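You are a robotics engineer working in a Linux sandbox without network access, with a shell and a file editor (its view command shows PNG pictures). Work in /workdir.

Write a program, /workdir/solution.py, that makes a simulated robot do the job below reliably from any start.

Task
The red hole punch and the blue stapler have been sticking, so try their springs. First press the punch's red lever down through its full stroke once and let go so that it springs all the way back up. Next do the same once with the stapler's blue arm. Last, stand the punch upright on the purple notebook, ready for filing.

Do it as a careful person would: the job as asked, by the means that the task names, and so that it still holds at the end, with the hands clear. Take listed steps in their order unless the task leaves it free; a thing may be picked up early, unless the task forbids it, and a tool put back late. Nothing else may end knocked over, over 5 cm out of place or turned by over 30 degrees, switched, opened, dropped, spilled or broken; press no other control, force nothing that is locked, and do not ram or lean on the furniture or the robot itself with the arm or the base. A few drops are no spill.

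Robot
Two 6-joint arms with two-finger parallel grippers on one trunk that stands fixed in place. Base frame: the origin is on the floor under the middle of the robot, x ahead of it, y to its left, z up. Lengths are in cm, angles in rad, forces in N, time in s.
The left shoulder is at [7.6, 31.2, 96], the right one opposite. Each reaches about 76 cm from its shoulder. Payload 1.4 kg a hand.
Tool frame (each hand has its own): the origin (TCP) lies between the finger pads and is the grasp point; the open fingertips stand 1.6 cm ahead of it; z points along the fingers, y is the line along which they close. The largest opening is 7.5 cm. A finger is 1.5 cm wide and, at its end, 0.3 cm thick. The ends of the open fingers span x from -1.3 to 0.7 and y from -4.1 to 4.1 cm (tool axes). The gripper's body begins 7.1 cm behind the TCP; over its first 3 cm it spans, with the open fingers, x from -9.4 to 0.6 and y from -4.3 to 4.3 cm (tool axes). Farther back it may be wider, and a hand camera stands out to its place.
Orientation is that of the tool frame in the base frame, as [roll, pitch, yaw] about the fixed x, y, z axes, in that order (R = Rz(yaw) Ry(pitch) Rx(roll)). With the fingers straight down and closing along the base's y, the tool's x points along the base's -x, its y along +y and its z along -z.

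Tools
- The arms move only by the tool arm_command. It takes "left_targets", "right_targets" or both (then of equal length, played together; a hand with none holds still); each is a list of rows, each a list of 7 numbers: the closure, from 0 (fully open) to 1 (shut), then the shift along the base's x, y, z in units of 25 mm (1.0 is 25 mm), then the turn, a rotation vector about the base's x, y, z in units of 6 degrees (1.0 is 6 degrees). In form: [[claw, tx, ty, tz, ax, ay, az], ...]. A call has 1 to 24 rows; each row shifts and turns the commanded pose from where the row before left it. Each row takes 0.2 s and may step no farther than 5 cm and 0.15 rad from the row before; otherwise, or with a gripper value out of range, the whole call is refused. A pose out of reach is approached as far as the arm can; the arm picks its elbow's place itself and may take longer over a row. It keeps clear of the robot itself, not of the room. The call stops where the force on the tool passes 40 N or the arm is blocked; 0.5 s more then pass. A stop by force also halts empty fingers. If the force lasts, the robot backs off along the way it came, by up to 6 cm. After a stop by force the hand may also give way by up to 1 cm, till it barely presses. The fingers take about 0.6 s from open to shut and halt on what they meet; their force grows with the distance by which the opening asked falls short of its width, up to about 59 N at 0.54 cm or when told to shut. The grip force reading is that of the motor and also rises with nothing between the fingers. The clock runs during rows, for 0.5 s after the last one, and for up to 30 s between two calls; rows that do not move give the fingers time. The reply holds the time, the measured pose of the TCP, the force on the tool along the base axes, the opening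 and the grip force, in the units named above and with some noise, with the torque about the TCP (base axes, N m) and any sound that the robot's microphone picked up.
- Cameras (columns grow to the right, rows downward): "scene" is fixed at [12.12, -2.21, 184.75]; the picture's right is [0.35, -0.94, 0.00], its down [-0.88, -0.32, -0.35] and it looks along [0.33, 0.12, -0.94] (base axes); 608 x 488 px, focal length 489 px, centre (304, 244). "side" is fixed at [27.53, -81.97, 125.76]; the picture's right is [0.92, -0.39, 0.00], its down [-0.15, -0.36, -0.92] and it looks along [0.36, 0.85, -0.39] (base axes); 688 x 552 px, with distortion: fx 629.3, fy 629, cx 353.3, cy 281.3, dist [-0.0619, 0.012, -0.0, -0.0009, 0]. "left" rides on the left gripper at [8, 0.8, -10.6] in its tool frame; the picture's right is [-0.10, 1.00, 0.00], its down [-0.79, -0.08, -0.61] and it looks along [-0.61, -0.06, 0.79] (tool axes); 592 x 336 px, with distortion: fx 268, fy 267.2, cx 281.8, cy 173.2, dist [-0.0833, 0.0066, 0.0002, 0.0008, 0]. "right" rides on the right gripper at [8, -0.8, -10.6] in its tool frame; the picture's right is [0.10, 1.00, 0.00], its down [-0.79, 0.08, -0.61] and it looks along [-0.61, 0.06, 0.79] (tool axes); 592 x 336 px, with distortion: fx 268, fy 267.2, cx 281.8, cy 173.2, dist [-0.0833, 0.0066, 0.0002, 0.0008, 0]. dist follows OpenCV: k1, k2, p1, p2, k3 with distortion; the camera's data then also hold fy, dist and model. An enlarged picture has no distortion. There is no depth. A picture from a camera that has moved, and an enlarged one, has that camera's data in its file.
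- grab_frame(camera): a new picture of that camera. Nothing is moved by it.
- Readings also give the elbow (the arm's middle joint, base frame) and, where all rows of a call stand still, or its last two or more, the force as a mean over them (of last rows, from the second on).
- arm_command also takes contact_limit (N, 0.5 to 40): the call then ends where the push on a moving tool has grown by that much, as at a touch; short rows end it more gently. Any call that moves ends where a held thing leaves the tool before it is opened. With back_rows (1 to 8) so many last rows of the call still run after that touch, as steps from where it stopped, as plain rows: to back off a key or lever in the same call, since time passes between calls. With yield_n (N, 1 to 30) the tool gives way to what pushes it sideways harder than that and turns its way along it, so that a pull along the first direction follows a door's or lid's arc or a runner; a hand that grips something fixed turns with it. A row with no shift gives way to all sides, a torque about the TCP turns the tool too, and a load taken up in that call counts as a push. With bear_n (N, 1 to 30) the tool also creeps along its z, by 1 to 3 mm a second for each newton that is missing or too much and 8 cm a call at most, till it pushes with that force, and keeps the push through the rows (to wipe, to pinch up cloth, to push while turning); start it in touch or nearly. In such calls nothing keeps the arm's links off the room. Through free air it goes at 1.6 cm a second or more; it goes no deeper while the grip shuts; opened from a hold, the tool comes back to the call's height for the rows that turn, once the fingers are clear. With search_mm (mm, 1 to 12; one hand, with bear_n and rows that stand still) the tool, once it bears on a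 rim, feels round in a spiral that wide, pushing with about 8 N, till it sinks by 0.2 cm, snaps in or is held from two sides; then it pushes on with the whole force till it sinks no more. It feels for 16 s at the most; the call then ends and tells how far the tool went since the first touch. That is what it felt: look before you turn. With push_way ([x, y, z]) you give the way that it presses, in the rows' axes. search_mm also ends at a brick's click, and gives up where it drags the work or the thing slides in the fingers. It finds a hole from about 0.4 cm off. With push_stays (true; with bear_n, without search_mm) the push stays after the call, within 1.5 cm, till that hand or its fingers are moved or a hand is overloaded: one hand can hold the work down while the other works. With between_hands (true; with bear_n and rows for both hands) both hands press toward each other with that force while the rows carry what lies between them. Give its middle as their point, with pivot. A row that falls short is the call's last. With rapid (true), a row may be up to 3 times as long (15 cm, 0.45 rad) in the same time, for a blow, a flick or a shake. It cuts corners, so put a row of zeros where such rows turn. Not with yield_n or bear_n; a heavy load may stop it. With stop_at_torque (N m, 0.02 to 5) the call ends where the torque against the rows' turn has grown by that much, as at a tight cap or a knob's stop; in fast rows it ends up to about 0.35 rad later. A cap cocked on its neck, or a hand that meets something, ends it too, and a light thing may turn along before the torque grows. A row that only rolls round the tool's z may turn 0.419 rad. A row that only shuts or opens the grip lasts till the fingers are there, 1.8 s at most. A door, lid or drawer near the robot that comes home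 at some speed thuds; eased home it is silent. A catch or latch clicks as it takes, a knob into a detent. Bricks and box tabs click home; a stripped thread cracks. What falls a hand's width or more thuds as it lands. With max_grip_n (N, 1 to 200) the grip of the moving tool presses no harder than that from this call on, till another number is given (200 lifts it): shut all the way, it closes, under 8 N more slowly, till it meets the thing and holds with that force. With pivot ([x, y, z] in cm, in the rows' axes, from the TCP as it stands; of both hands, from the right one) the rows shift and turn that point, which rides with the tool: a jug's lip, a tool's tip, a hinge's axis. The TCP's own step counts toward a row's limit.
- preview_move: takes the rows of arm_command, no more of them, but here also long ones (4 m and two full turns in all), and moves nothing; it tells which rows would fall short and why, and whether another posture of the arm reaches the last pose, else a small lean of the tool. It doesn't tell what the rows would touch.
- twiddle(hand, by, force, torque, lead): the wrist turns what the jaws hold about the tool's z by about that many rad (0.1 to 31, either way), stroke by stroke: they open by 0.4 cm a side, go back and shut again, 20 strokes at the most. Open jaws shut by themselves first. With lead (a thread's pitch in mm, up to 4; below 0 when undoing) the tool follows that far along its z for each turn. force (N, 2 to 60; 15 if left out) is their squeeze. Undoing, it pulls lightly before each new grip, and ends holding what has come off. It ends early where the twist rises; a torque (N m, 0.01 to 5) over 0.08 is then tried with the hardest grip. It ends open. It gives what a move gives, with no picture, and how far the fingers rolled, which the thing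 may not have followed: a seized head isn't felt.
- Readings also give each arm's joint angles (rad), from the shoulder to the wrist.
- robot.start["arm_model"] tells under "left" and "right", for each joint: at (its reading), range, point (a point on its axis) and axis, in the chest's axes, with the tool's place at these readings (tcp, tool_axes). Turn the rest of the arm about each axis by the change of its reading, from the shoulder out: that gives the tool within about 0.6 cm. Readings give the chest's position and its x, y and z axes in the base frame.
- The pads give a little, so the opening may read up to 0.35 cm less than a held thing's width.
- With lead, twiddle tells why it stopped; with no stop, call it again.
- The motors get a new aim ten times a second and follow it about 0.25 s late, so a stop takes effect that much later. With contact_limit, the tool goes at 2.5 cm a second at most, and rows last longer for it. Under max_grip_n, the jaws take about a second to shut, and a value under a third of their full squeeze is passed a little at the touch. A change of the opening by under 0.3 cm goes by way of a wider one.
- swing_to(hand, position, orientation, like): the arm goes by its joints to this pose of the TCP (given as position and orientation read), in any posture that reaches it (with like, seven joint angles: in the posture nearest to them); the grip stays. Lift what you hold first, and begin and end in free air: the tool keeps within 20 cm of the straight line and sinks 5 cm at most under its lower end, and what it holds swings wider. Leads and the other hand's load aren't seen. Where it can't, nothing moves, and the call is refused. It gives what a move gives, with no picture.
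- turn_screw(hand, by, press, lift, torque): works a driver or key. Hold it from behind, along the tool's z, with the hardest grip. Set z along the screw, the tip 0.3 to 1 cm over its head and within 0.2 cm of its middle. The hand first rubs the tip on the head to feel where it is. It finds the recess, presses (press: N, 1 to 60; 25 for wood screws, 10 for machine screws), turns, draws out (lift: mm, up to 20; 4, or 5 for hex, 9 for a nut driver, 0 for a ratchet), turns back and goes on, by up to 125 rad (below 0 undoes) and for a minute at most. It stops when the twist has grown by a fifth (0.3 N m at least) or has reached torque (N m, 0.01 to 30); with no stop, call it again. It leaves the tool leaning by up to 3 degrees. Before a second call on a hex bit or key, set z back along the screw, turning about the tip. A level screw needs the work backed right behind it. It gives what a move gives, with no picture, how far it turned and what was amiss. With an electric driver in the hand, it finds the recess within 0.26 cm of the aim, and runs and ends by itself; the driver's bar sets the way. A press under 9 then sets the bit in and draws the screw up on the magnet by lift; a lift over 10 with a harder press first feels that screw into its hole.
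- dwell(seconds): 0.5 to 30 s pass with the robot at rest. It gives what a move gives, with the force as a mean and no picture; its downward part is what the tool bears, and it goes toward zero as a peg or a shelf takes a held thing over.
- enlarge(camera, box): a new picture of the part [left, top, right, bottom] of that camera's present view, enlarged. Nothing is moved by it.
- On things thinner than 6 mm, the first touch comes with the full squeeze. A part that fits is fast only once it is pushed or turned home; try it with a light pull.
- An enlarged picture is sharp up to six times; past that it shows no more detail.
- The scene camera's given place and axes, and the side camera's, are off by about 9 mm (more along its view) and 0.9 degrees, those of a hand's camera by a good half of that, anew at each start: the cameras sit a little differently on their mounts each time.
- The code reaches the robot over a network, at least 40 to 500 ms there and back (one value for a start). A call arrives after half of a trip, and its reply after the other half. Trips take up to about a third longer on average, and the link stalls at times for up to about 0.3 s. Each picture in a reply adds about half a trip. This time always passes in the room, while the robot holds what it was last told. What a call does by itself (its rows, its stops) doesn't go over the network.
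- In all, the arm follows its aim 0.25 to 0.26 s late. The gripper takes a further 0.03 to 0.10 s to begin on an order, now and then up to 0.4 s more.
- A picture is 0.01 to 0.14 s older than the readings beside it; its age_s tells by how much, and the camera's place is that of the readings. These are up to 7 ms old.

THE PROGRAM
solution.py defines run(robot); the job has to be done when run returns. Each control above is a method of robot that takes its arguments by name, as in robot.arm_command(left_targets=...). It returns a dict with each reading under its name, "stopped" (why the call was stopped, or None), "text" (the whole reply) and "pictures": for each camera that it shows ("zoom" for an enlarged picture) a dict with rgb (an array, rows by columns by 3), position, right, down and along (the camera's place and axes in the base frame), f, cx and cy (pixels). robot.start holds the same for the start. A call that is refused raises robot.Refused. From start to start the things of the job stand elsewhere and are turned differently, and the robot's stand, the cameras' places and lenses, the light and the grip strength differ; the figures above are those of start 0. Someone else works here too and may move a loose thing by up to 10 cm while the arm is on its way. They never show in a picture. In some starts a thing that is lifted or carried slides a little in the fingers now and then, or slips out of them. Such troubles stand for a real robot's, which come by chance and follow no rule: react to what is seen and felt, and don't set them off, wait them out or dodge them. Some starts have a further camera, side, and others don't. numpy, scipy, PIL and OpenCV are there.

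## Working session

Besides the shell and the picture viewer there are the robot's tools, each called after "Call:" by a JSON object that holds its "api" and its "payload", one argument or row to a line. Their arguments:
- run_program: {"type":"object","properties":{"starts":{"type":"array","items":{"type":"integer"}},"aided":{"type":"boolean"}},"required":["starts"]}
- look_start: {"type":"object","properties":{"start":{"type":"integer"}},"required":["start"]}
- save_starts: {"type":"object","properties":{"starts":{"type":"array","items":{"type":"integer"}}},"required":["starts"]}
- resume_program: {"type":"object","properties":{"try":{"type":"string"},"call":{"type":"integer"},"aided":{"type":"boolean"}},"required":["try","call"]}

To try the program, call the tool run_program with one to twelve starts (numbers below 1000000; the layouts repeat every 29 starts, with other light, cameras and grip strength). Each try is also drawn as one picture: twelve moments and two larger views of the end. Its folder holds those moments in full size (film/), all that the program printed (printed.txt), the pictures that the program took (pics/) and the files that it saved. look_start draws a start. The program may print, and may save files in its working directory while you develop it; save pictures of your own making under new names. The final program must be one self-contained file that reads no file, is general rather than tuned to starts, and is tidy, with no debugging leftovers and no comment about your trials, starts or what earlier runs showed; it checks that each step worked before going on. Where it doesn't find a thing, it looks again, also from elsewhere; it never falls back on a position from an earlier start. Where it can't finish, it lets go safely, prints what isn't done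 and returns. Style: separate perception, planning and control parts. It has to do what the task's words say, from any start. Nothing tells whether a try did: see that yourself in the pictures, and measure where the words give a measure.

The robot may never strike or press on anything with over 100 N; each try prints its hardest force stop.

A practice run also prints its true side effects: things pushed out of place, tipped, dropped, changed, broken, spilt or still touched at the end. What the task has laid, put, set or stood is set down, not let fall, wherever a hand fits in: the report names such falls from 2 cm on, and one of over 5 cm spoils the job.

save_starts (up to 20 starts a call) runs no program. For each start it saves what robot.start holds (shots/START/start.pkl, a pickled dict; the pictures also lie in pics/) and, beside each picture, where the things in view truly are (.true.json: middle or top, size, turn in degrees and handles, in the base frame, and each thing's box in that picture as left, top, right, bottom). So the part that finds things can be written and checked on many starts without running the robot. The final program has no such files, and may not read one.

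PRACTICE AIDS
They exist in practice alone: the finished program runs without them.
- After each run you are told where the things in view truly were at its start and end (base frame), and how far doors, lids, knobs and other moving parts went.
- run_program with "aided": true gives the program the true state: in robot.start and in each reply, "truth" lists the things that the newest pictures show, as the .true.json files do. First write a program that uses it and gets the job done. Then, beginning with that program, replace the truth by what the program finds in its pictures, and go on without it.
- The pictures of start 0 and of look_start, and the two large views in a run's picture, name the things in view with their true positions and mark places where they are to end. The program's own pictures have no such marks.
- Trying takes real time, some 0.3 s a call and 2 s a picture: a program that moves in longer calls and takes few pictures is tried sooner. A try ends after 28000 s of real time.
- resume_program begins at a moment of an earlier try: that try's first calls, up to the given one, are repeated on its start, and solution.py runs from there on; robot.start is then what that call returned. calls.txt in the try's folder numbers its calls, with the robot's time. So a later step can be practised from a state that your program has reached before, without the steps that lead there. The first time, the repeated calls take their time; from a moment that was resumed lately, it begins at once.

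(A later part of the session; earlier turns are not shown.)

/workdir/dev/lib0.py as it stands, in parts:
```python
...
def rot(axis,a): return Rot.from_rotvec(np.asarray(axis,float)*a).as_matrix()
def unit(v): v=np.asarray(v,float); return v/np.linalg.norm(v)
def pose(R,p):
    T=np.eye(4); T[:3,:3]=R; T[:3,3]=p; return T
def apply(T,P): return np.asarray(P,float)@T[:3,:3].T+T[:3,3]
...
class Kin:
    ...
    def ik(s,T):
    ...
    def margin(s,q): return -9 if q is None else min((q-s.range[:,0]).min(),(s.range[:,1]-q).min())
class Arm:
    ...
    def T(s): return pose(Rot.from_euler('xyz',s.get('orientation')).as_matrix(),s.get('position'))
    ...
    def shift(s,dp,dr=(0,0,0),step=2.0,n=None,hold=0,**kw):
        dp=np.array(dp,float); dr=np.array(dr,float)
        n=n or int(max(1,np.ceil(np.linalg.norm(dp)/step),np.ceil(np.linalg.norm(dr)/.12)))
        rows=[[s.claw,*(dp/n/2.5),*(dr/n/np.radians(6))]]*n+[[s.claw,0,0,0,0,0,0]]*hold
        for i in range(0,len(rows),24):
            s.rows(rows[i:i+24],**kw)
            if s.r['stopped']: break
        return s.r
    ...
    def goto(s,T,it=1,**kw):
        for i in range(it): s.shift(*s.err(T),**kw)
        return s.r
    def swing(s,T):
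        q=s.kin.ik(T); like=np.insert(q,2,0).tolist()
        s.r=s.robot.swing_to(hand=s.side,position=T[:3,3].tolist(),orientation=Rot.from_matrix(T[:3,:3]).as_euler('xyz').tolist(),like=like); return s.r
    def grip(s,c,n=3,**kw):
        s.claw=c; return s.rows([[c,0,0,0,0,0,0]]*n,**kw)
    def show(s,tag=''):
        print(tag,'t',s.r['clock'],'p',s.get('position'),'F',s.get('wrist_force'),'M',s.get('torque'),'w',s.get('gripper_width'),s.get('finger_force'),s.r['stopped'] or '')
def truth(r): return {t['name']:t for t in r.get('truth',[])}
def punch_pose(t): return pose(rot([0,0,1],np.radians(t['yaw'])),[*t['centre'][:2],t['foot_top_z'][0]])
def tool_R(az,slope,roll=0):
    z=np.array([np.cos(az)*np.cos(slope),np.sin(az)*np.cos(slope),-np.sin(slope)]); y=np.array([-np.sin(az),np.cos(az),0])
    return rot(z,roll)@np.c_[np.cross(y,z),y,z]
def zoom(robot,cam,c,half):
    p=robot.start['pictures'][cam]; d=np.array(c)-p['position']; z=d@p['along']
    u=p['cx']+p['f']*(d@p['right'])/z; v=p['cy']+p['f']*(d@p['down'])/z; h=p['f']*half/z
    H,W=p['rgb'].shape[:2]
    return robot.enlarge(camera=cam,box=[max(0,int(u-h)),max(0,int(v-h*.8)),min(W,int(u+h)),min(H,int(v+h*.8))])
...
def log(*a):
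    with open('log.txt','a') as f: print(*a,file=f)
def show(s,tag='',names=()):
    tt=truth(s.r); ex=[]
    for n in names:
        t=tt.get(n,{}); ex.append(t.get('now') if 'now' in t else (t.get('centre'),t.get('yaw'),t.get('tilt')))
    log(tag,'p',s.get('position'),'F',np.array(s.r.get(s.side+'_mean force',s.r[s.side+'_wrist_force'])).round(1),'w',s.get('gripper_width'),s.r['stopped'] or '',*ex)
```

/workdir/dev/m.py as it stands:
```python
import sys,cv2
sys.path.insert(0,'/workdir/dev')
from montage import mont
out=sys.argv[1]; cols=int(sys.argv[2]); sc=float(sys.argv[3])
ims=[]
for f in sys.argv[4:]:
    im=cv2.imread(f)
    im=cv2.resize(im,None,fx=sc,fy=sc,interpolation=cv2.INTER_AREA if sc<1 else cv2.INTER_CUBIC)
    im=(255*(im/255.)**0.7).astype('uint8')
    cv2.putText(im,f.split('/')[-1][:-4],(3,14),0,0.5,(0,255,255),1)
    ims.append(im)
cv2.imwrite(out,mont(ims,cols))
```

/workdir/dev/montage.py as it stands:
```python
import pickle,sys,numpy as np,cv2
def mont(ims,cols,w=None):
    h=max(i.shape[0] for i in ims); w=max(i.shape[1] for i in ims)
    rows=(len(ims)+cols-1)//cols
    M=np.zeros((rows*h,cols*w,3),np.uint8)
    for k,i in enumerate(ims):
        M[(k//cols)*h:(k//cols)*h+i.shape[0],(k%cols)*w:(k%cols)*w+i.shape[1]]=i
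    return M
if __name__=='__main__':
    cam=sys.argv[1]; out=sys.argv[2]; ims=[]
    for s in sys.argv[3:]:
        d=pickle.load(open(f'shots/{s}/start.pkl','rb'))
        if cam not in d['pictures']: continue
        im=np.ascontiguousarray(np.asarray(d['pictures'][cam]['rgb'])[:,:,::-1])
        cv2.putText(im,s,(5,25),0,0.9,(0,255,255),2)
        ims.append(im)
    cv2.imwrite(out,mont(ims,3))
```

View /workdir/dev/m1.png

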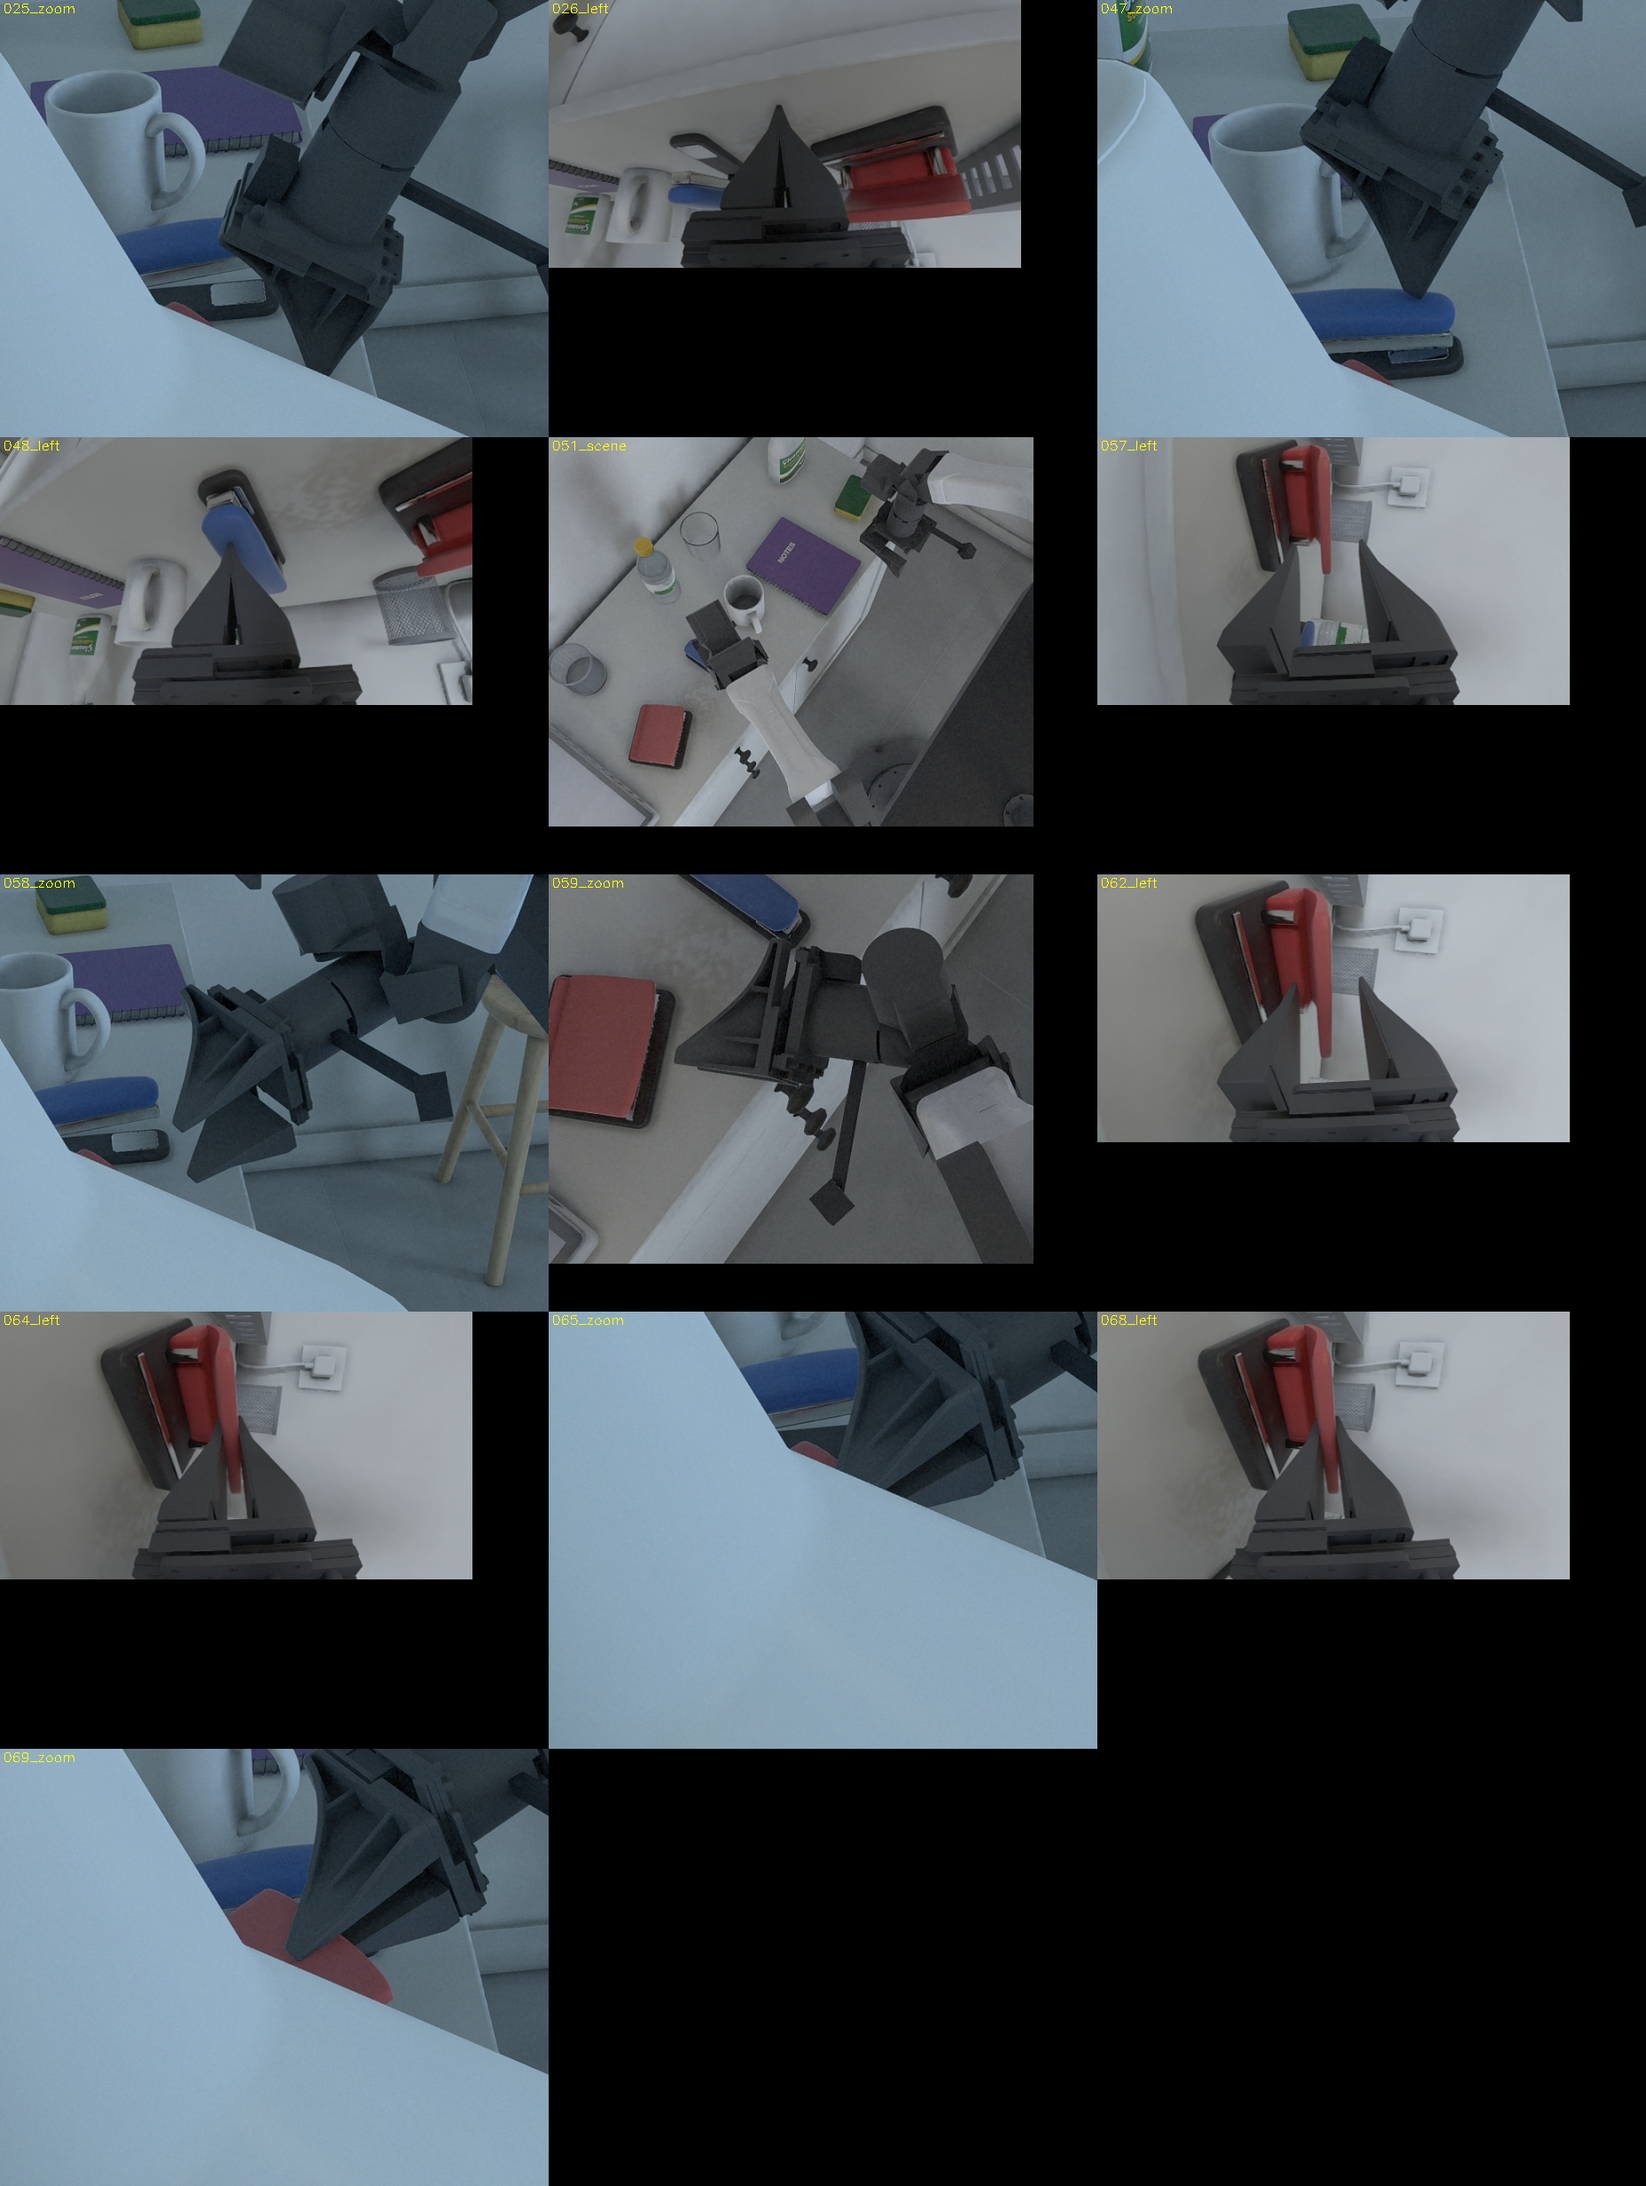

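```bash
cd /workdir; cat > dev/feas.py <<'E'
import sys; sys.path.insert(0,'dev')
from lib0 import *
s=pickle.load(open('shots/6/start.pkl','rb'))
K={sd:Kin(s,sd) for sd in('left','right')}
def boxpts(x,y,z,n=3): return np.array([[a,b,c] for a in np.linspace(*x,n) for b in np.linspace(*y,n) for c in np.linspace(*z,n)])
w=1.6
fing=np.array([[x,sy*(w+t),z] for sy in(-1,1) for z,t,x0 in((1.6,.3,-1),(-1,1,-2),(-3.5,2,-4.5),(-5.7,3,-7),(-7,2.8,-8.8)) for x in np.linspace(x0,.7,4)])
cyl=np.array([[-4.4+3.3*np.cos(a),3.3*np.sin(a),z] for a in np.arange(8)*np.pi/4 for z in(-12,-15,-18,-21,-24,-27)])
H=np.vstack([fing,boxpts((-9.4,.6),(-4.3,4.3),(-10,-7.1),4),cyl,boxpts((6.5,11.5),(-1.5,3),(-14,-9.5)),boxpts((0,7),(0,1),(-13,-12))])
def clear(P,ox,oy):
    P=P-[ox,oy,80]
    def box(x,y,z): 
        d=np.maximum(np.array([x[0],y[0],-80])-P,P-np.array([x[1],y[1],z])); return (np.linalg.norm(np.maximum(d,0),axis=1)+np.minimum(d.max(1),0)).min()
    return min(box((46.7,90),(-60,90),0),box((51.5,66.5),(3.1,6.9),5.9),box((49.4,84),(33.2,58.8),6.5),box((55,66.5),(-13,-4.5),9.5),box((75.7,83.7),(18,26),9.8),box((75.5,82),(-5.2,1.2),21.5))
def pinch(delta,mis,roll):
    sl=np.radians(15); n=np.array([0,np.sin(sl),np.cos(sl)])
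    z=np.array([-np.sin(delta),np.cos(delta),0]); z[2]=-z[1]*np.tan(sl); z=unit(z)
    x=np.cross(n,z); R=rot(x,mis)@np.c_[x,n,z]
    R=R@rot([0,0,1],roll)
    a=abs(np.degrees(delta)); px=np.sign(delta)*np.interp(a,[0,20,45,90],[0,2,3.6,4]); py=np.interp(a,[0,45,90,135],[-3.5,-3.2,-2.4,-2.6])
    return pose(R,[px,py,6.9-(py+3.5)*np.tan(sl)])
for (px,py,ox,oy) in [(52,19.6,0,0),(56,20,0,0),(62,17,0,0),(64.5,25,0,0),(60,27,5,10),(69,25,5,0),(67,22.7,5,5),(69,33,5,10)]:
    out=[]
    for beta in range(-180,180,20):
        P=pose(rot([0,0,1],np.radians(beta-90)),[px,py,80]); best='  --  '
        for mis in range(0,50,10):
            for sd in('left','right'):
                for d in sorted(range(-150,151,15),key=abs):
                    for roll in(0,np.pi):
                        G=P@pinch(np.radians(d),np.radians(mis),roll); pre=G@pose(np.eye(3),[0,0,-5])
                        if clear(apply(G,H),ox,oy)>1.2 and K[sd].margin(K[sd].ik(G))>.1 and K[sd].margin(K[sd].ik(pre))>.05: best=f'{sd[0]}{mis}/{d}';break
                    if best[0]!=' ':break
                if best[0]!=' ':break
            if best[0]!=' ':break
        out.append(best)
    print((px,py,ox,oy),' '.join(f'{o:8s}' for o in out))
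print(' '*16,' '.join(f'{o:<8d}' for o in range(-180,180,20)))
E
python3 dev/feas.py
```

```text
(52, 19.6, 0, 0) l20/135  l20/120  r10/135  r0/120   r0/90    l0/45    l0/15    l0/0     l0/0     l0/0     l0/0     l0/0     l0/-30   l0/-45   l0/-60   l0/-90   r0/-105  l10/-120
(56, 20, 0, 0) l20/135  l30/135  l20/150  r10/150  r10/120  r0/90    l0/15    l0/0     l0/0     l0/0     l0/0     l0/-15   l0/-45   l0/-60   r0/-60   r0/-120  r10/-135 r20/-120
(62, 17, 0, 0) l20/135  l20/120  l20/105  l10/90   l0/60    l0/45    l0/15    l0/0     l0/0     l0/0     l0/-15   l0/-30   l0/-45   r0/-90   l10/-90  l20/-120 l20/-150 l30/-150
(64.5, 25, 0, 0) l30/-135 l30/-150 l20/135  l20/120  l10/90   l10/75   l0/45    l0/15    l0/0     l0/0     l0/0     l0/0     l0/-15   l0/-45   l0/-75   r0/-105  r10/-90  l10/-150
(60, 27, 5, 10) l20/135  l20/135  l10/105  l10/90   l10/75   l0/45    l0/30    l0/0     l0/0     l0/0     l0/0     l0/-15   l0/-30   l0/-45   r0/-45   r0/-75   l10/-105 l20/-135
(69, 25, 5, 0) l30/-150 l30/150  l20/135  l20/120  l10/90   l10/75   l0/45    l0/15    l0/0     l0/0     l0/0     l0/0     l0/-15   l0/-45   l0/-75   l0/-105  l10/-135 l10/-150
(67, 22.7, 5, 5) l30/150  l20/135  l20/120  l10/90   l0/60    l0/45    l0/15    l0/0     l0/0     l0/0     l0/-15   l0/-30   l0/-45   l10/-75  l10/-90  l20/-105 l20/-120 l30/-150
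(69, 33, 5, 10) l30/-150 l30/150  l20/135  l20/105  l10/90   l0/60    l0/30    l0/15    l0/0     l0/0     l0/0     l0/-15   l0/-30   l0/-45   l0/-90   l10/-90  l20/-120 l30/-120
                 -180     -160     -140     -120     -100     -80      -60      -40      -20      0        20       40       60       80       100      120      140      160     
```

```bash
cd /workdir; cat > dev/exp3.py <<'E'
def pinch(delta,mis,roll):
    sl=np.radians(15); n=np.array([0,np.sin(sl),np.cos(sl)])
    z=np.array([-np.sin(delta),np.cos(delta),0]); z[2]=-z[1]*np.tan(sl); z=unit(z)
    x=np.cross(n,z); R=rot(x,mis)@np.c_[x,n,z]
    R=R@rot([0,0,1],roll)
    a=abs(np.degrees(delta)); px=np.sign(delta)*np.interp(a,[0,20,45,90],[0,2,3.6,4]); py=np.interp(a,[0,45,90,135],[-3.5,-3.2,-2.4,-2.6])
    return pose(R,[px,py,6.75-(py+3.5)*np.tan(sl)])
def run(robot):
    L=Arm(robot,'left'); names=['hole punch lever','hole punch']
    y0=truth(robot.start)['hole punch']['yaw']
    d,mis={137:(135,30),10:(-90,10),169:(120,20)}[round(y0)]
    L.grip(.45)
    for k in range(2):
        P=punch_pose(truth(robot.grab_frame(camera='scene'))['hole punch'])
        G=max([P@pinch(np.radians(d),np.radians(mis),r) for r in(0,np.pi)],key=lambda G:L.kin.margin(L.kin.ik(G))+.5*(G[:3,0]@P[:3,1]<0))
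        pre=G@pose(np.eye(3),[0,0,-5]); up=pre.copy(); up[2,3]+=10
        log(L.kin.ik(G))
        if k==0: L.swing(up)
        else: L.goto(up)
    L.goto(pre,2); show(L,'pre',names)
    robot.grab_frame(camera='left')
    L.goto(G,2); show(L,'in',names)
    robot.grab_frame(camera='left')
    L.grip(1.0,8,max_grip_n=12); show(L,'grip',names)
    f=unit([*G[:2,2],0])
    for i in range(5):
        L.shift(np.array([0,0,1.6])+f*mis/45*(i<4)); show(L,'lift',names)
    L.grip(1.0,4,max_grip_n=200); show(L,'grip',names)
    robot.grab_frame(camera='left'); zoom(robot,'side',G[:3,3]+[0,0,3],12)
    c=np.array(truth(L.r)['hole punch']['centre']); sg=np.sign(d)
    Rz=rot([0,0,1],sg*np.radians(50)); T=L.T; T2=pose(Rz@T[:3,:3],c+Rz@(T[:3,3]-c)+[0,0,1]); log(L.kin.ik(T2))
    L.goto(T2); show(L,'turn',names)
    L.r=robot.dwell(seconds=5); show(L,'dwell',names)
    f=unit([*L.T[:2,2],0])
    L.grip(1.0,4,max_grip_n=12)
    for i in range(8):
        L.shift(np.array([0,0,-1.3]),hold=2); show(L,'down',names)
        if L.T[2,3]<G[2,3]+.4 or L.r['left_mean force'][2]>4: break
    for c in np.linspace(.88,.45,6):
        L.claw=c; L.goto(pose(L.T[:3,:3],[*L.T[:2,3],G[2,3]]),n=2,hold=2); show(L,'open',names)
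    L.shift(-6*L.T[:3,2]); show(L,'out',names)
E
cat dev/lib0.py dev/exp3.py > solution.py
```

```text
(no output)
```

Call:
{"api": "run_program", "payload": {
  "starts": [2,1],
  "aided": true
}}

```text
start 2: the program ran to its end; ended at 47 s after 37 calls; force stops 0; side effects: hole punch is still touched; stapler arm is still touched; picture: runs/006_start2/film.png
truly, at the start (base frame, cm): hole punch lever middle [67.4, 23.5, 85.8], turned to -0.0 degrees (shut 0.0, open 16.0); stapler arm middle [64.1, 10.0, 84.1], turned to -0.0 degrees (shut 0.0, open 9.0); hole punch middle [66.7, 22.7, 81.9], turned 137.0 degrees; notebook middle [65.5, -23.1, 80.6], turned 89.0 degrees; sponge middle [63.7, -40.0, 81.6]; mug middle [65.7, -3.0, 84.7], turned 150.0 degrees; spray bottle middle [81.7, -38.0, 93.5], turned -90.0 degrees; spray bottle trigger middle [81.7, -34.3, 102.5], turned to -0.0 degrees (shut 0.0, open 20.0)
truly, at the end (base frame, cm): hole punch lever middle [69.8, 22.9, 85.8], turned to -0.0 degrees (shut 0.0, open 16.0); stapler arm middle [64.1, 9.2, 84.2], turned to 1.7 degrees (shut 0.0, open 9.0); hole punch middle [68.9, 22.3, 81.9], turned 127.0 degrees; notebook middle [65.5, -23.1, 80.6], turned 89.0 degrees; stapler middle [64.0, 9.6, 81.9], turned 0.0 degrees; pencil pot middle [84.7, 27.0, 84.9], turned 0.0 degrees; top sideboard drawer middle [66.1, 20.0, 63.0], slid to 0.0 (shut 0.0, open 30.8); sponge middle [63.7, -40.0, 81.6]; mug middle [65.7, -3.0, 84.7], turned 150.0 degrees; water bottle middle [83.7, 3.0, 90.6], turned -90.0 degrees; blank sheet of paper middle [71.7, 51.0, 80.4], its own corners [[56.9, 40.5, 80.4], [86.5, 40.5, 80.4], [86.5, 61.5, 80.4], [56.9, 61.5, 80.4]], 100% lying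 open; paper tray middle [71.7, 51.0, 83.2], turned -90.0 degrees; lid middle [83.7, 3.0, 101.0], turned -90.0 degrees; desk lamp plug middle [93.8, 36.0, 97.0], turned -90.0 degrees; desk lamp cord middle [91.2, 48.7, 82.4]; tumbler middle [83.7, -10.0, 84.6], turned 0.0 degrees
truly, parts that move: hole punch lever turns from 0 (shut) to 16 (open) degrees: -0 at the start, -0 to 6.4 on the way, -0 at the end; stapler arm turns from 0 (shut) to 9 (open) degrees: -0 at the start, -0 to 1.7 on the way, 1.7 at the end; spray bottle trigger turns from 0 (shut) to 20 (open) degrees: -0 at the start, -0 to -0 on the way, -0 at the end; top sideboard drawer slides from 0 (shut) to 308 (open) mm: 0 at the start, 0 to 0 on the way, 0 at the end

start 1: the program ran to its end; ended at 43 s after 34 calls; force stops 0; side effects: paper tray was pushed out of place; paper tray is still touched; picture: runs/006_start1/film.png
truly, at the start (base frame, cm): hole punch lever middle [62.8, 20.5, 85.8], turned to -0.0 degrees (shut 0.0, open 16.0); stapler arm middle [59.1, 10.0, 84.1], turned to -0.0 degrees (shut 0.0, open 9.0); hole punch middle [62.6, 21.5, 81.9], turned 10.0 degrees; notebook middle [60.7, -21.8, 80.6], turned 174.0 degrees; sponge middle [58.7, -40.0, 81.6]; mug middle [60.7, -3.0, 84.7], turned 150.0 degrees; spray bottle middle [76.7, -38.0, 93.5], turned -90.0 degrees; stapler middle [59.0, 10.0, 81.6], turned 0.0 degrees; spray bottle trigger middle [76.7, -34.3, 102.5], turned to -0.0 degrees (shut 0.0, open 20.0); tumbler middle [78.7, -10.0, 84.6], turned 0.0 degrees
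truly, at the end (base frame, cm): hole punch lever middle [66.7, 28.1, 85.8], turned to -0.0 degrees (shut 0.0, open 16.0); stapler arm middle [59.1, 10.0, 84.1], turned to -0.0 degrees (shut 0.0, open 9.0); hole punch middle [66.7, 29.1, 81.9], turned 2.0 degrees; notebook middle [60.7, -21.8, 80.6], turned 174.0 degrees; sponge middle [58.7, -40.0, 81.6]; stapler middle [59.0, 10.0, 81.6], turned 0.0 degrees; pencil pot middle [79.7, 27.0, 84.9], turned 0.0 degrees; top sideboard drawer middle [61.1, 20.0, 63.0], slid to 0.0 (shut 0.0, open 30.8); blank sheet of paper middle [70.1, 55.3, 80.4], its own corners [[54.5, 45.9, 80.4], [84.2, 43.8, 80.4], [85.6, 64.7, 80.4], [56.0, 66.8, 80.4]], 100% lying open; paper tray middle [70.3, 55.4, 83.2], turned -94.0 degrees; mug middle [60.7, -3.0, 84.7], turned 150.0 degrees; desk lamp plug middle [88.8, 36.0, 97.0], turned -90.0 degrees; water bottle middle [78.7, 3.0, 90.6], turned -90.0 degrees; spray bottle middle [76.7, -38.0, 93.5], turned -90.0 degrees; desk lamp cord middle [88.1, 49.8, 82.3]; spray bottle trigger middle [76.7, -34.3, 102.5], turned to -0.0 degrees (shut 0.0, open 20.0)
truly, parts that move: hole punch lever turns from 0 (shut) to 16 (open) degrees: -0 at the start, -0 to -0 on the way, -0 at the end; stapler arm turns from 0 (shut) to 9 (open) degrees: -0 at the start, -0 to -0 on the way, -0 at the end; spray bottle trigger turns from 0 (shut) to 20 (open) degrees: -0 at the start, -0 to -0 on the way, -0 at the end; top sideboard drawer slides from 0 (shut) to 308 (open) mm: 0 at the start, 0 to 0 on the way, 0 at the end
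```

```bash
cd /workdir; for d in runs/006_*; do echo $d; cat $d/log.txt; done; python3 dev/m.py dev/m1.png 4 0.65 $(ls runs/006_*/pics/*.png | grep -v '/000_' | grep -v scene)
```

```text
runs/006_start1
[ 0.26  0.86  2.2  -1.3   1.95  1.9 ]
[ 0.26  0.86  2.2  -1.3   1.95  1.9 ]
pre p [54.23 17.81 87.29] F [-2.4  1.3  1.5] w 4.11  -0.0 ([66.7, 29.1, 81.9], 2.0, 0)
in p [59.06 18.37 86.36] F [-3.1  0.7  4.7] w 4.11  -0.0 ([66.7, 29.1, 81.9], 2.0, 0)
grip p [59.13 18.44 86.19] F [-1.7  0.2  1.3] w 0.0  -0.0 ([66.7, 29.1, 81.9], 2.0, 0)
lift p [59.3  18.43 86.86] F [ 1.3 -1.2 -3.4] w 0.0  -0.0 ([66.7, 29.1, 81.9], 2.0, 0)
lift p [59.66 18.42 88.91] F [ 2.5 -0.5 -3.1] w 0.0  -0.0 ([66.7, 29.1, 81.9], 2.0, 0)
lift p [59.84 18.53 90.3 ] F [ 3.1 -2.1 -4.9] w 0.0  -0.0 ([66.7, 29.1, 81.9], 2.0, 0)
lift p [59.93 18.54 91.84] F [ 3.6 -0.9 -4.1] w 0.0  -0.0 ([66.7, 29.1, 81.9], 2.0, 0)
lift p [59.94 18.56 93.3 ] F [ 0.2 -0.4 -3.4] w 0.0  -0.0 ([66.7, 29.1, 81.9], 2.0, 0)
grip p [59.94 18.56 93.3 ] F [-0.4 -0.2 -2.6] w 0.0  -0.0 ([66.7, 29.1, 81.9], 2.0, 0)
[-0.29  0.6   2.05 -0.73  0.57  1.53]
turn p [54.22 27.5  95.13] F [-3.7 -1.8  1.4] w 0.0  -0.0 ([66.7, 29.1, 81.9], 2.0, 0)
dwell p [54.24 27.53 95.15] F [-3.2 -1.3  1.3] w 0.0  -0.0 ([66.7, 29.1, 81.9], 2.0, 0)
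down p [54.26 27.57 93.68] F [-3.1 -1.   3. ] w 0.0  -0.0 ([66.7, 29.1, 81.9], 2.0, 0)
down p [54.29 27.52 92.28] F [-3.5 -1.1  2. ] w 0.0  -0.0 ([66.7, 29.1, 81.9], 2.0, 0)
down p [54.3  27.56 91.05] F [-3.3 -1.1  3.2] w 0.0  -0.0 ([66.7, 29.1, 81.9], 2.0, 0)
down p [54.48 27.59 90.7 ] F [-4.4 -1.2  5.1] w 0.0  -0.0 ([66.7, 29.1, 81.9], 2.0, 0)
open p [55.42 27.87 89.81] F [-4.3 -1.5 10.9] w 0.99  -0.0 ([66.7, 29.1, 81.9], 2.0, 0)
open p [56.22 28.04 89.38] F [-5.6 -1.6 17.3] w 1.5  -0.0 ([66.7, 29.1, 81.9], 2.0, 0)
open p [56.97 28.09 88.88] F [-5.6 -1.8 21.1] w 2.19  -0.0 ([66.7, 29.1, 81.9], 2.0, 0)
open p [57.34 27.85 88.17] F [-7.6 -3.3 24.5] w 2.79  -0.0 ([66.7, 29.1, 81.9], 2.0, 0)
open p [57.8  27.62 86.89] F [-6.6 -5.  25.2] w 3.51  -0.0 ([66.7, 29.1, 81.9], 2.0, 0)
open p [57.97 27.65 86.54] F [-7.5 -4.6 26.1] w 4.11  -0.0 ([66.7, 29.1, 81.9], 2.0, 0)
out p [54.98 31.65 85.04] F [ 1.7 -7.5 27.3] w 4.11  -0.0 ([66.7, 29.1, 81.9], 2.0, 0)
runs/006_start2
[ 0.2   0.87  1.82 -0.78  1.89 -1.65]
[ 0.2   0.87  1.82 -0.78  1.89 -1.65]
pre p [60.67 26.76 87.8 ] F [-2.   0.8  1.6] w 4.1  -0.0 ([66.7, 22.7, 81.9], 137.0, 0)
in p [65.76 27.58 87.25] F [-4.2  1.   3.7] w 4.1  -0.0 ([68.6, 22.5, 81.9], 129.0, 0)
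grip p [65.69 27.58 86.6 ] F [-2.4  0.8  2.5] w 0.0  -0.0 ([68.8, 22.3, 81.9], 128.0, 0)
lift p [65.87 27.78 86.29] F [-3.4  0.6 -2.3] w 0.0  -0.0 ([68.8, 22.3, 81.9], 128.0, 0)
lift p [66.63 27.77 87.41] F [ 0.2  0.8 -3.7] w 0.0  -0.0 ([68.9, 22.3, 81.9], 127.0, 0)
lift p [67.53 27.47 89.48] F [ 2.5 -0.4 -4.1] w 0.0  -0.0 ([68.9, 22.3, 81.9], 127.0, 0)
lift p [68.22 27.42 90.94] F [-1.2 -0.7 -2.9] w 0.0  -0.0 ([68.9, 22.3, 81.9], 127.0, 0)
lift p [68.38 27.32 92.57] F [-0.5  0.3 -3. ] w 0.0  -0.0 ([68.9, 22.3, 81.9], 127.0, 0)
grip p [68.38 27.32 92.58] F [-0.2 -0.  -2.3] w 0.0  -0.0 ([68.9, 22.3, 81.9], 127.0, 0)
None
turn p [64.74 25.31 94.29] F [-6.2  3.1  1.4] w 0.0  -0.0 ([68.9, 22.3, 81.9], 127.0, 0)
dwell p [64.77 25.3  93.13] F [ 6.1 -1.4 -2. ] w 0.0  -0.0 ([68.9, 22.3, 81.9], 127.0, 0)
down p [64.71 25.29 92.25] F [ 1.7 -0.  -1.9] w 0.0  -0.0 ([68.9, 22.3, 81.9], 127.0, 0)
down p [64.74 25.27 91.39] F [ 2.7 -1.1 -0.8] w 0.0  -0.0 ([68.9, 22.3, 81.9], 127.0, 0)
down p [64.86 25.26 90.92] F [ 1.  -0.7  0.3] w 0.0  -0.0 ([68.9, 22.3, 81.9], 127.0, 0)
down p [64.98 25.19 90.31] F [-1.9  0.8  1.7] w 0.0  -0.0 ([68.9, 22.3, 81.9], 127.0, 0)
down p [65.02 25.21 88.95] F [-0.2 -0.   2.1] w 0.0  -0.0 ([68.9, 22.3, 81.9], 127.0, 0)
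down p [65.04 25.23 87.79] F [-1.4  0.2  1.9] w 0.0  -0.0 ([68.9, 22.3, 81.9], 127.0, 0)
down p [64.98 25.3  87.12] F [-6.7  3.   4.1] w 0.0  -0.0 ([68.9, 22.3, 81.9], 127.0, 0)
open p [64.94 25.33 87.5 ] F [-5.8  2.6  4.4] w 0.97  -0.0 ([68.9, 22.3, 81.9], 127.0, 0)
open p [64.93 25.38 87.58] F [-5.4  1.5  6. ] w 1.52  0.2 ([68.9, 22.3, 81.9], 127.0, 0)
open p [64.98 25.43 87.7 ] F [-5.3  1.   7.8] w 2.18  1.4 ([68.9, 22.3, 81.9], 127.0, 0)
open p [64.99 25.45 87.73] F [-8.  2. 10.] w 2.73  3.1 ([68.9, 22.3, 81.9], 127.0, 0)
open p [65.   25.34 87.89] F [-5.7  1.5 12.4] w 3.43  4.4 ([68.9, 22.3, 81.9], 127.0, 0)
open p [64.97 25.33 87.93] F [-7.6  1.3 14.2] w 4.02  6.4 ([68.9, 22.3, 81.9], 127.0, 0)
out p [62.95 22.38 86.46] F [7.1 3.1 8.1] w 4.06  -0.0 ([68.9, 22.3, 81.9], 127.0, 0)
```

View /workdir/dev/m1.png

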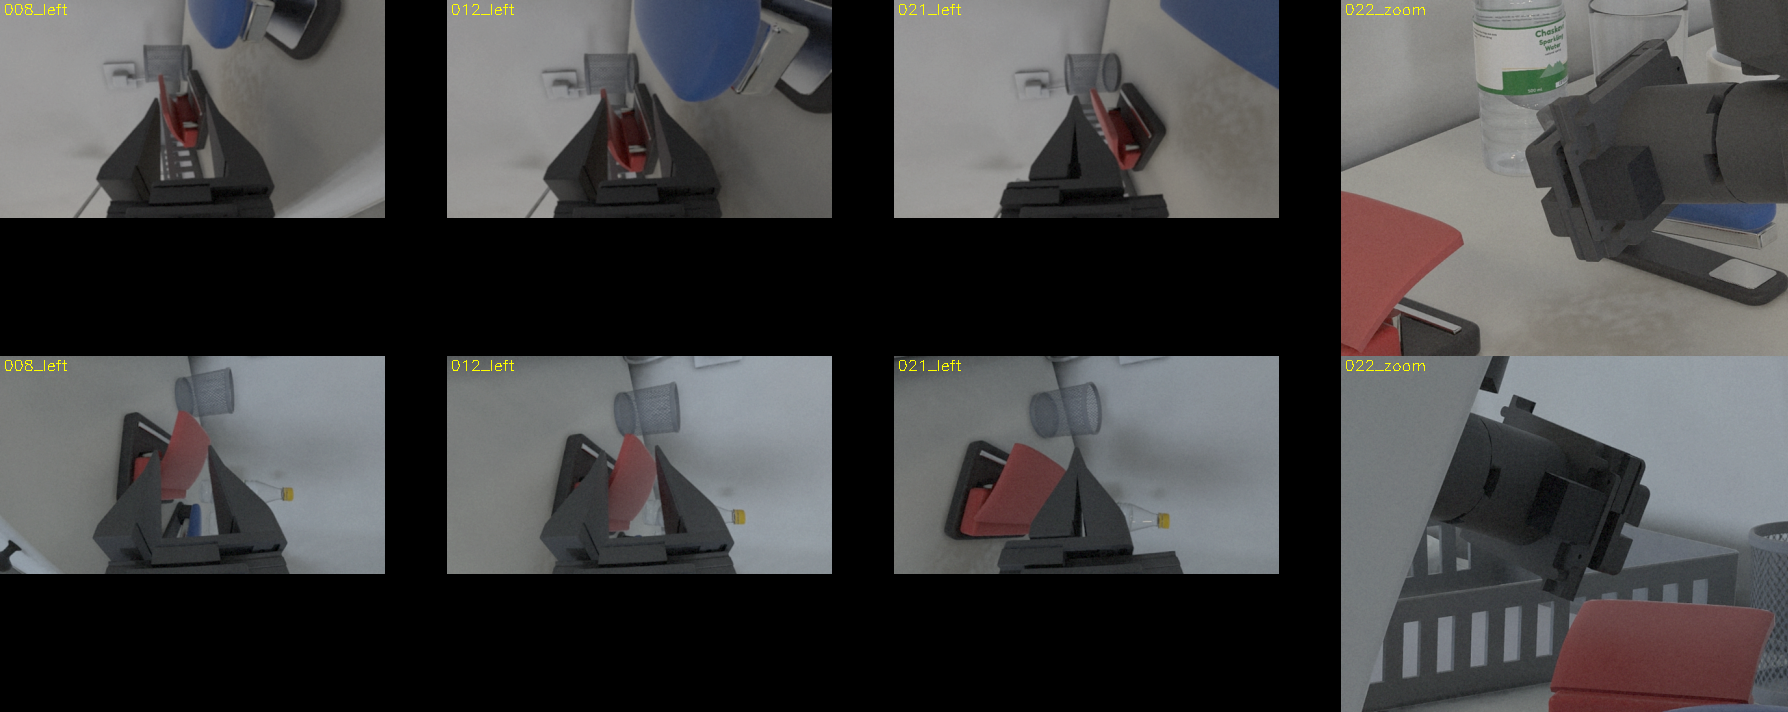

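```bash
cd /workdir; cat > dev/exp4.py <<'E'
def run(robot):
    L=Arm(robot,'left'); names=['hole punch lever','hole punch']
    L.grip(1.0)
    tip=np.array([-.3,0,1.6])
    def place(p,R): return pose(R,p-R@tip)
    y0=truth(robot.start)['hole punch']['yaw']
    plan={137:[((5.75,3.8),(-1,0)),((-4.4,5.25),(0,-1))],10:[((-5.75,3.8),(1,0)),((4.4,5.25),(0,-1))],169:[((-4.4,5.25),(0,-1))]}[round(y0)]
    for k,(c,d) in enumerate(plan):
        for tr in range(2):
            P=punch_pose(truth(L.r)['hole punch']); cw=apply(P,[*c,1.2]); dw=P[:3,:3]@[*d,0]
            az=np.arctan2(cw[1]-30,cw[0]-6)
            for sl in range(75,30,-5):
                R=tool_R(az,np.radians(sl))
                if L.kin.margin(L.kin.ik(place(cw+6*dw+[0,0,3],R)))>.3 and L.kin.margin(L.kin.ik(place(cw+[0,0,9],R)))>.3: break
            T=place(cw-2.5*dw+[0,0,7],R)
            if k==0 and tr==0: L.swing(T)
            else: L.goto(T)
        log('slope',sl); L.goto(place(cw-2.5*dw,R),2); show(L,'down',names)
        for i in range(9):
            L.goto(place(cw+dw*(i-1),R)); show(L,'push',names)
        L.shift(-2*dw); L.shift([0,0,12]); show(L,'up',names)
E
cat dev/lib0.py dev/exp4.py > solution.py
```

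```text
(no output)
```

Call:
{"api": "run_program", "payload": {
  "starts": [2,4],
  "aided": true
}}

```text
start 2: the program ran to its end; ended at 33 s after 31 calls; force stops 0; side effects: none; picture: runs/007_start2/film.png
truly, at the start (base frame, cm): hole punch lever middle [67.4, 23.5, 85.8], turned to -0.0 degrees (shut 0.0, open 16.0); stapler arm middle [64.1, 10.0, 84.1], turned to -0.0 degrees (shut 0.0, open 9.0); hole punch middle [66.7, 22.7, 81.9], turned 137.0 degrees; notebook middle [65.5, -23.1, 80.6], turned 89.0 degrees; sponge middle [63.7, -40.0, 81.6]; mug middle [65.7, -3.0, 84.7], turned 150.0 degrees; spray bottle middle [81.7, -38.0, 93.5], turned -90.0 degrees; spray bottle trigger middle [81.7, -34.3, 102.5], turned to -0.0 degrees (shut 0.0, open 20.0)
truly, at the end (base frame, cm): hole punch lever middle [74.6, 26.9, 85.8], turned to -0.0 degrees (shut 0.0, open 16.0); stapler arm middle [64.1, 10.0, 84.1], turned to -0.0 degrees (shut 0.0, open 9.0); hole punch middle [74.2, 25.9, 81.9], turned 157.0 degrees; notebook middle [65.5, -23.1, 80.6], turned 89.0 degrees; pencil pot middle [85.1, 27.2, 84.9], turned -3.0 degrees; stapler middle [64.0, 10.0, 81.6], turned 0.0 degrees; water bottle middle [83.7, 3.0, 90.6], turned -90.0 degrees; lid middle [83.7, 3.0, 101.0], turned -90.0 degrees; desk lamp plug middle [93.8, 36.0, 97.0], turned -90.0 degrees; mug middle [65.7, -3.0, 84.7], turned 150.0 degrees; sponge middle [63.7, -40.0, 81.6]; top sideboard drawer middle [66.1, 20.0, 63.0], slid to 0.0 (shut 0.0, open 30.8); tumbler middle [83.7, -10.0, 84.6], turned 0.0 degrees; paper tray middle [71.7, 51.0, 83.2], turned -90.0 degrees; blank sheet of paper middle [71.7, 51.0, 80.4], its own corners [[56.9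, 40.5, 80.4], [86.5, 40.5, 80.4], [86.5, 61.5, 80.4], [56.9, 61.5, 80.4]], 100% lying open; desk lamp cord middle [91.2, 48.7, 82.4]
truly, parts that move: hole punch lever turns from 0 (shut) to 16 (open) degrees: -0 at the start, -0 to -0 on the way, -0 at the end; stapler arm turns from 0 (shut) to 9 (open) degrees: -0 at the start, -0 to 1.5 on the way, -0 at the end; spray bottle trigger turns from 0 (shut) to 20 (open) degrees: -0 at the start, -0 to -0 on the way, -0 at the end; top sideboard drawer slides from 0 (shut) to 308 (open) mm: 0 at the start, 0 to 0 on the way, 0 at the end

start 4: the program ran to its end; ended at 30 s after 31 calls; force stops 0; side effects: none; picture: runs/007_start4/film.png
truly, at the start (base frame, cm): hole punch lever middle [56.3, 24.2, 85.8], turned to -0.0 degrees (shut 0.0, open 16.0); stapler arm middle [59.1, 10.0, 84.1], turned to -0.0 degrees (shut 0.0, open 9.0); hole punch middle [56.1, 25.2, 81.9], turned 10.0 degrees; notebook middle [58.5, -21.6, 80.6], turned 106.0 degrees; sponge middle [58.7, -40.0, 81.6]; mug middle [60.7, -3.0, 84.7], turned 150.0 degrees; spray bottle middle [76.7, -38.0, 93.5], turned -90.0 degrees; spray bottle trigger middle [76.7, -34.3, 102.5], turned to -0.0 degrees (shut 0.0, open 20.0); tumbler middle [78.7, -10.0, 84.6], turned 0.0 degrees
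truly, at the end (base frame, cm): hole punch lever middle [61.4, 19.4, 85.8], turned to -0.0 degrees (shut 0.0, open 16.0); stapler arm middle [59.1, 10.0, 84.1], turned to -0.0 degrees (shut 0.0, open 9.0); hole punch middle [61.7, 20.4, 81.9], turned -14.0 degrees; notebook middle [58.5, -21.6, 80.6], turned 106.0 degrees; pencil pot middle [79.7, 27.0, 84.9], turned 0.0 degrees; stapler middle [59.0, 10.0, 81.6], turned 0.0 degrees; sponge middle [58.7, -40.0, 81.6]; water bottle middle [78.7, 3.0, 90.6], turned -90.0 degrees; desk lamp plug middle [88.8, 36.0, 97.0], turned -90.0 degrees; lid middle [78.7, 3.0, 101.0], turned -90.0 degrees; mug middle [60.7, -3.0, 84.7], turned 150.0 degrees; paper tray middle [66.7, 51.0, 83.2], turned -90.0 degrees; blank sheet of paper middle [66.7, 51.0, 80.4], its own corners [[51.9, 40.5, 80.4], [81.5, 40.5, 80.4], [81.5, 61.5, 80.4], [51.9, 61.5, 80.4]], 100% lying open; top sideboard drawer middle [61.1, 20.0, 63.0], slid to 0.0 (shut 0.0, open 30.8); desk lamp cord middle [86.2, 48.7, 82.4]; spray bottle middle [76.7, -38.0, 93.5], turned -90.0 degrees
truly, parts that move: hole punch lever turns from 0 (shut) to 16 (open) degrees: -0 at the start, -0 to -0 on the way, -0 at the end; stapler arm turns from 0 (shut) to 9 (open) degrees: -0 at the start, -0 to -0 on the way, -0 at the end; spray bottle trigger turns from 0 (shut) to 20 (open) degrees: -0 at the start, -0 to -0 on the way, -0 at the end; top sideboard drawer slides from 0 (shut) to 308 (open) mm: 0 at the start, 0 to 0 on the way, 0 at the end
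```

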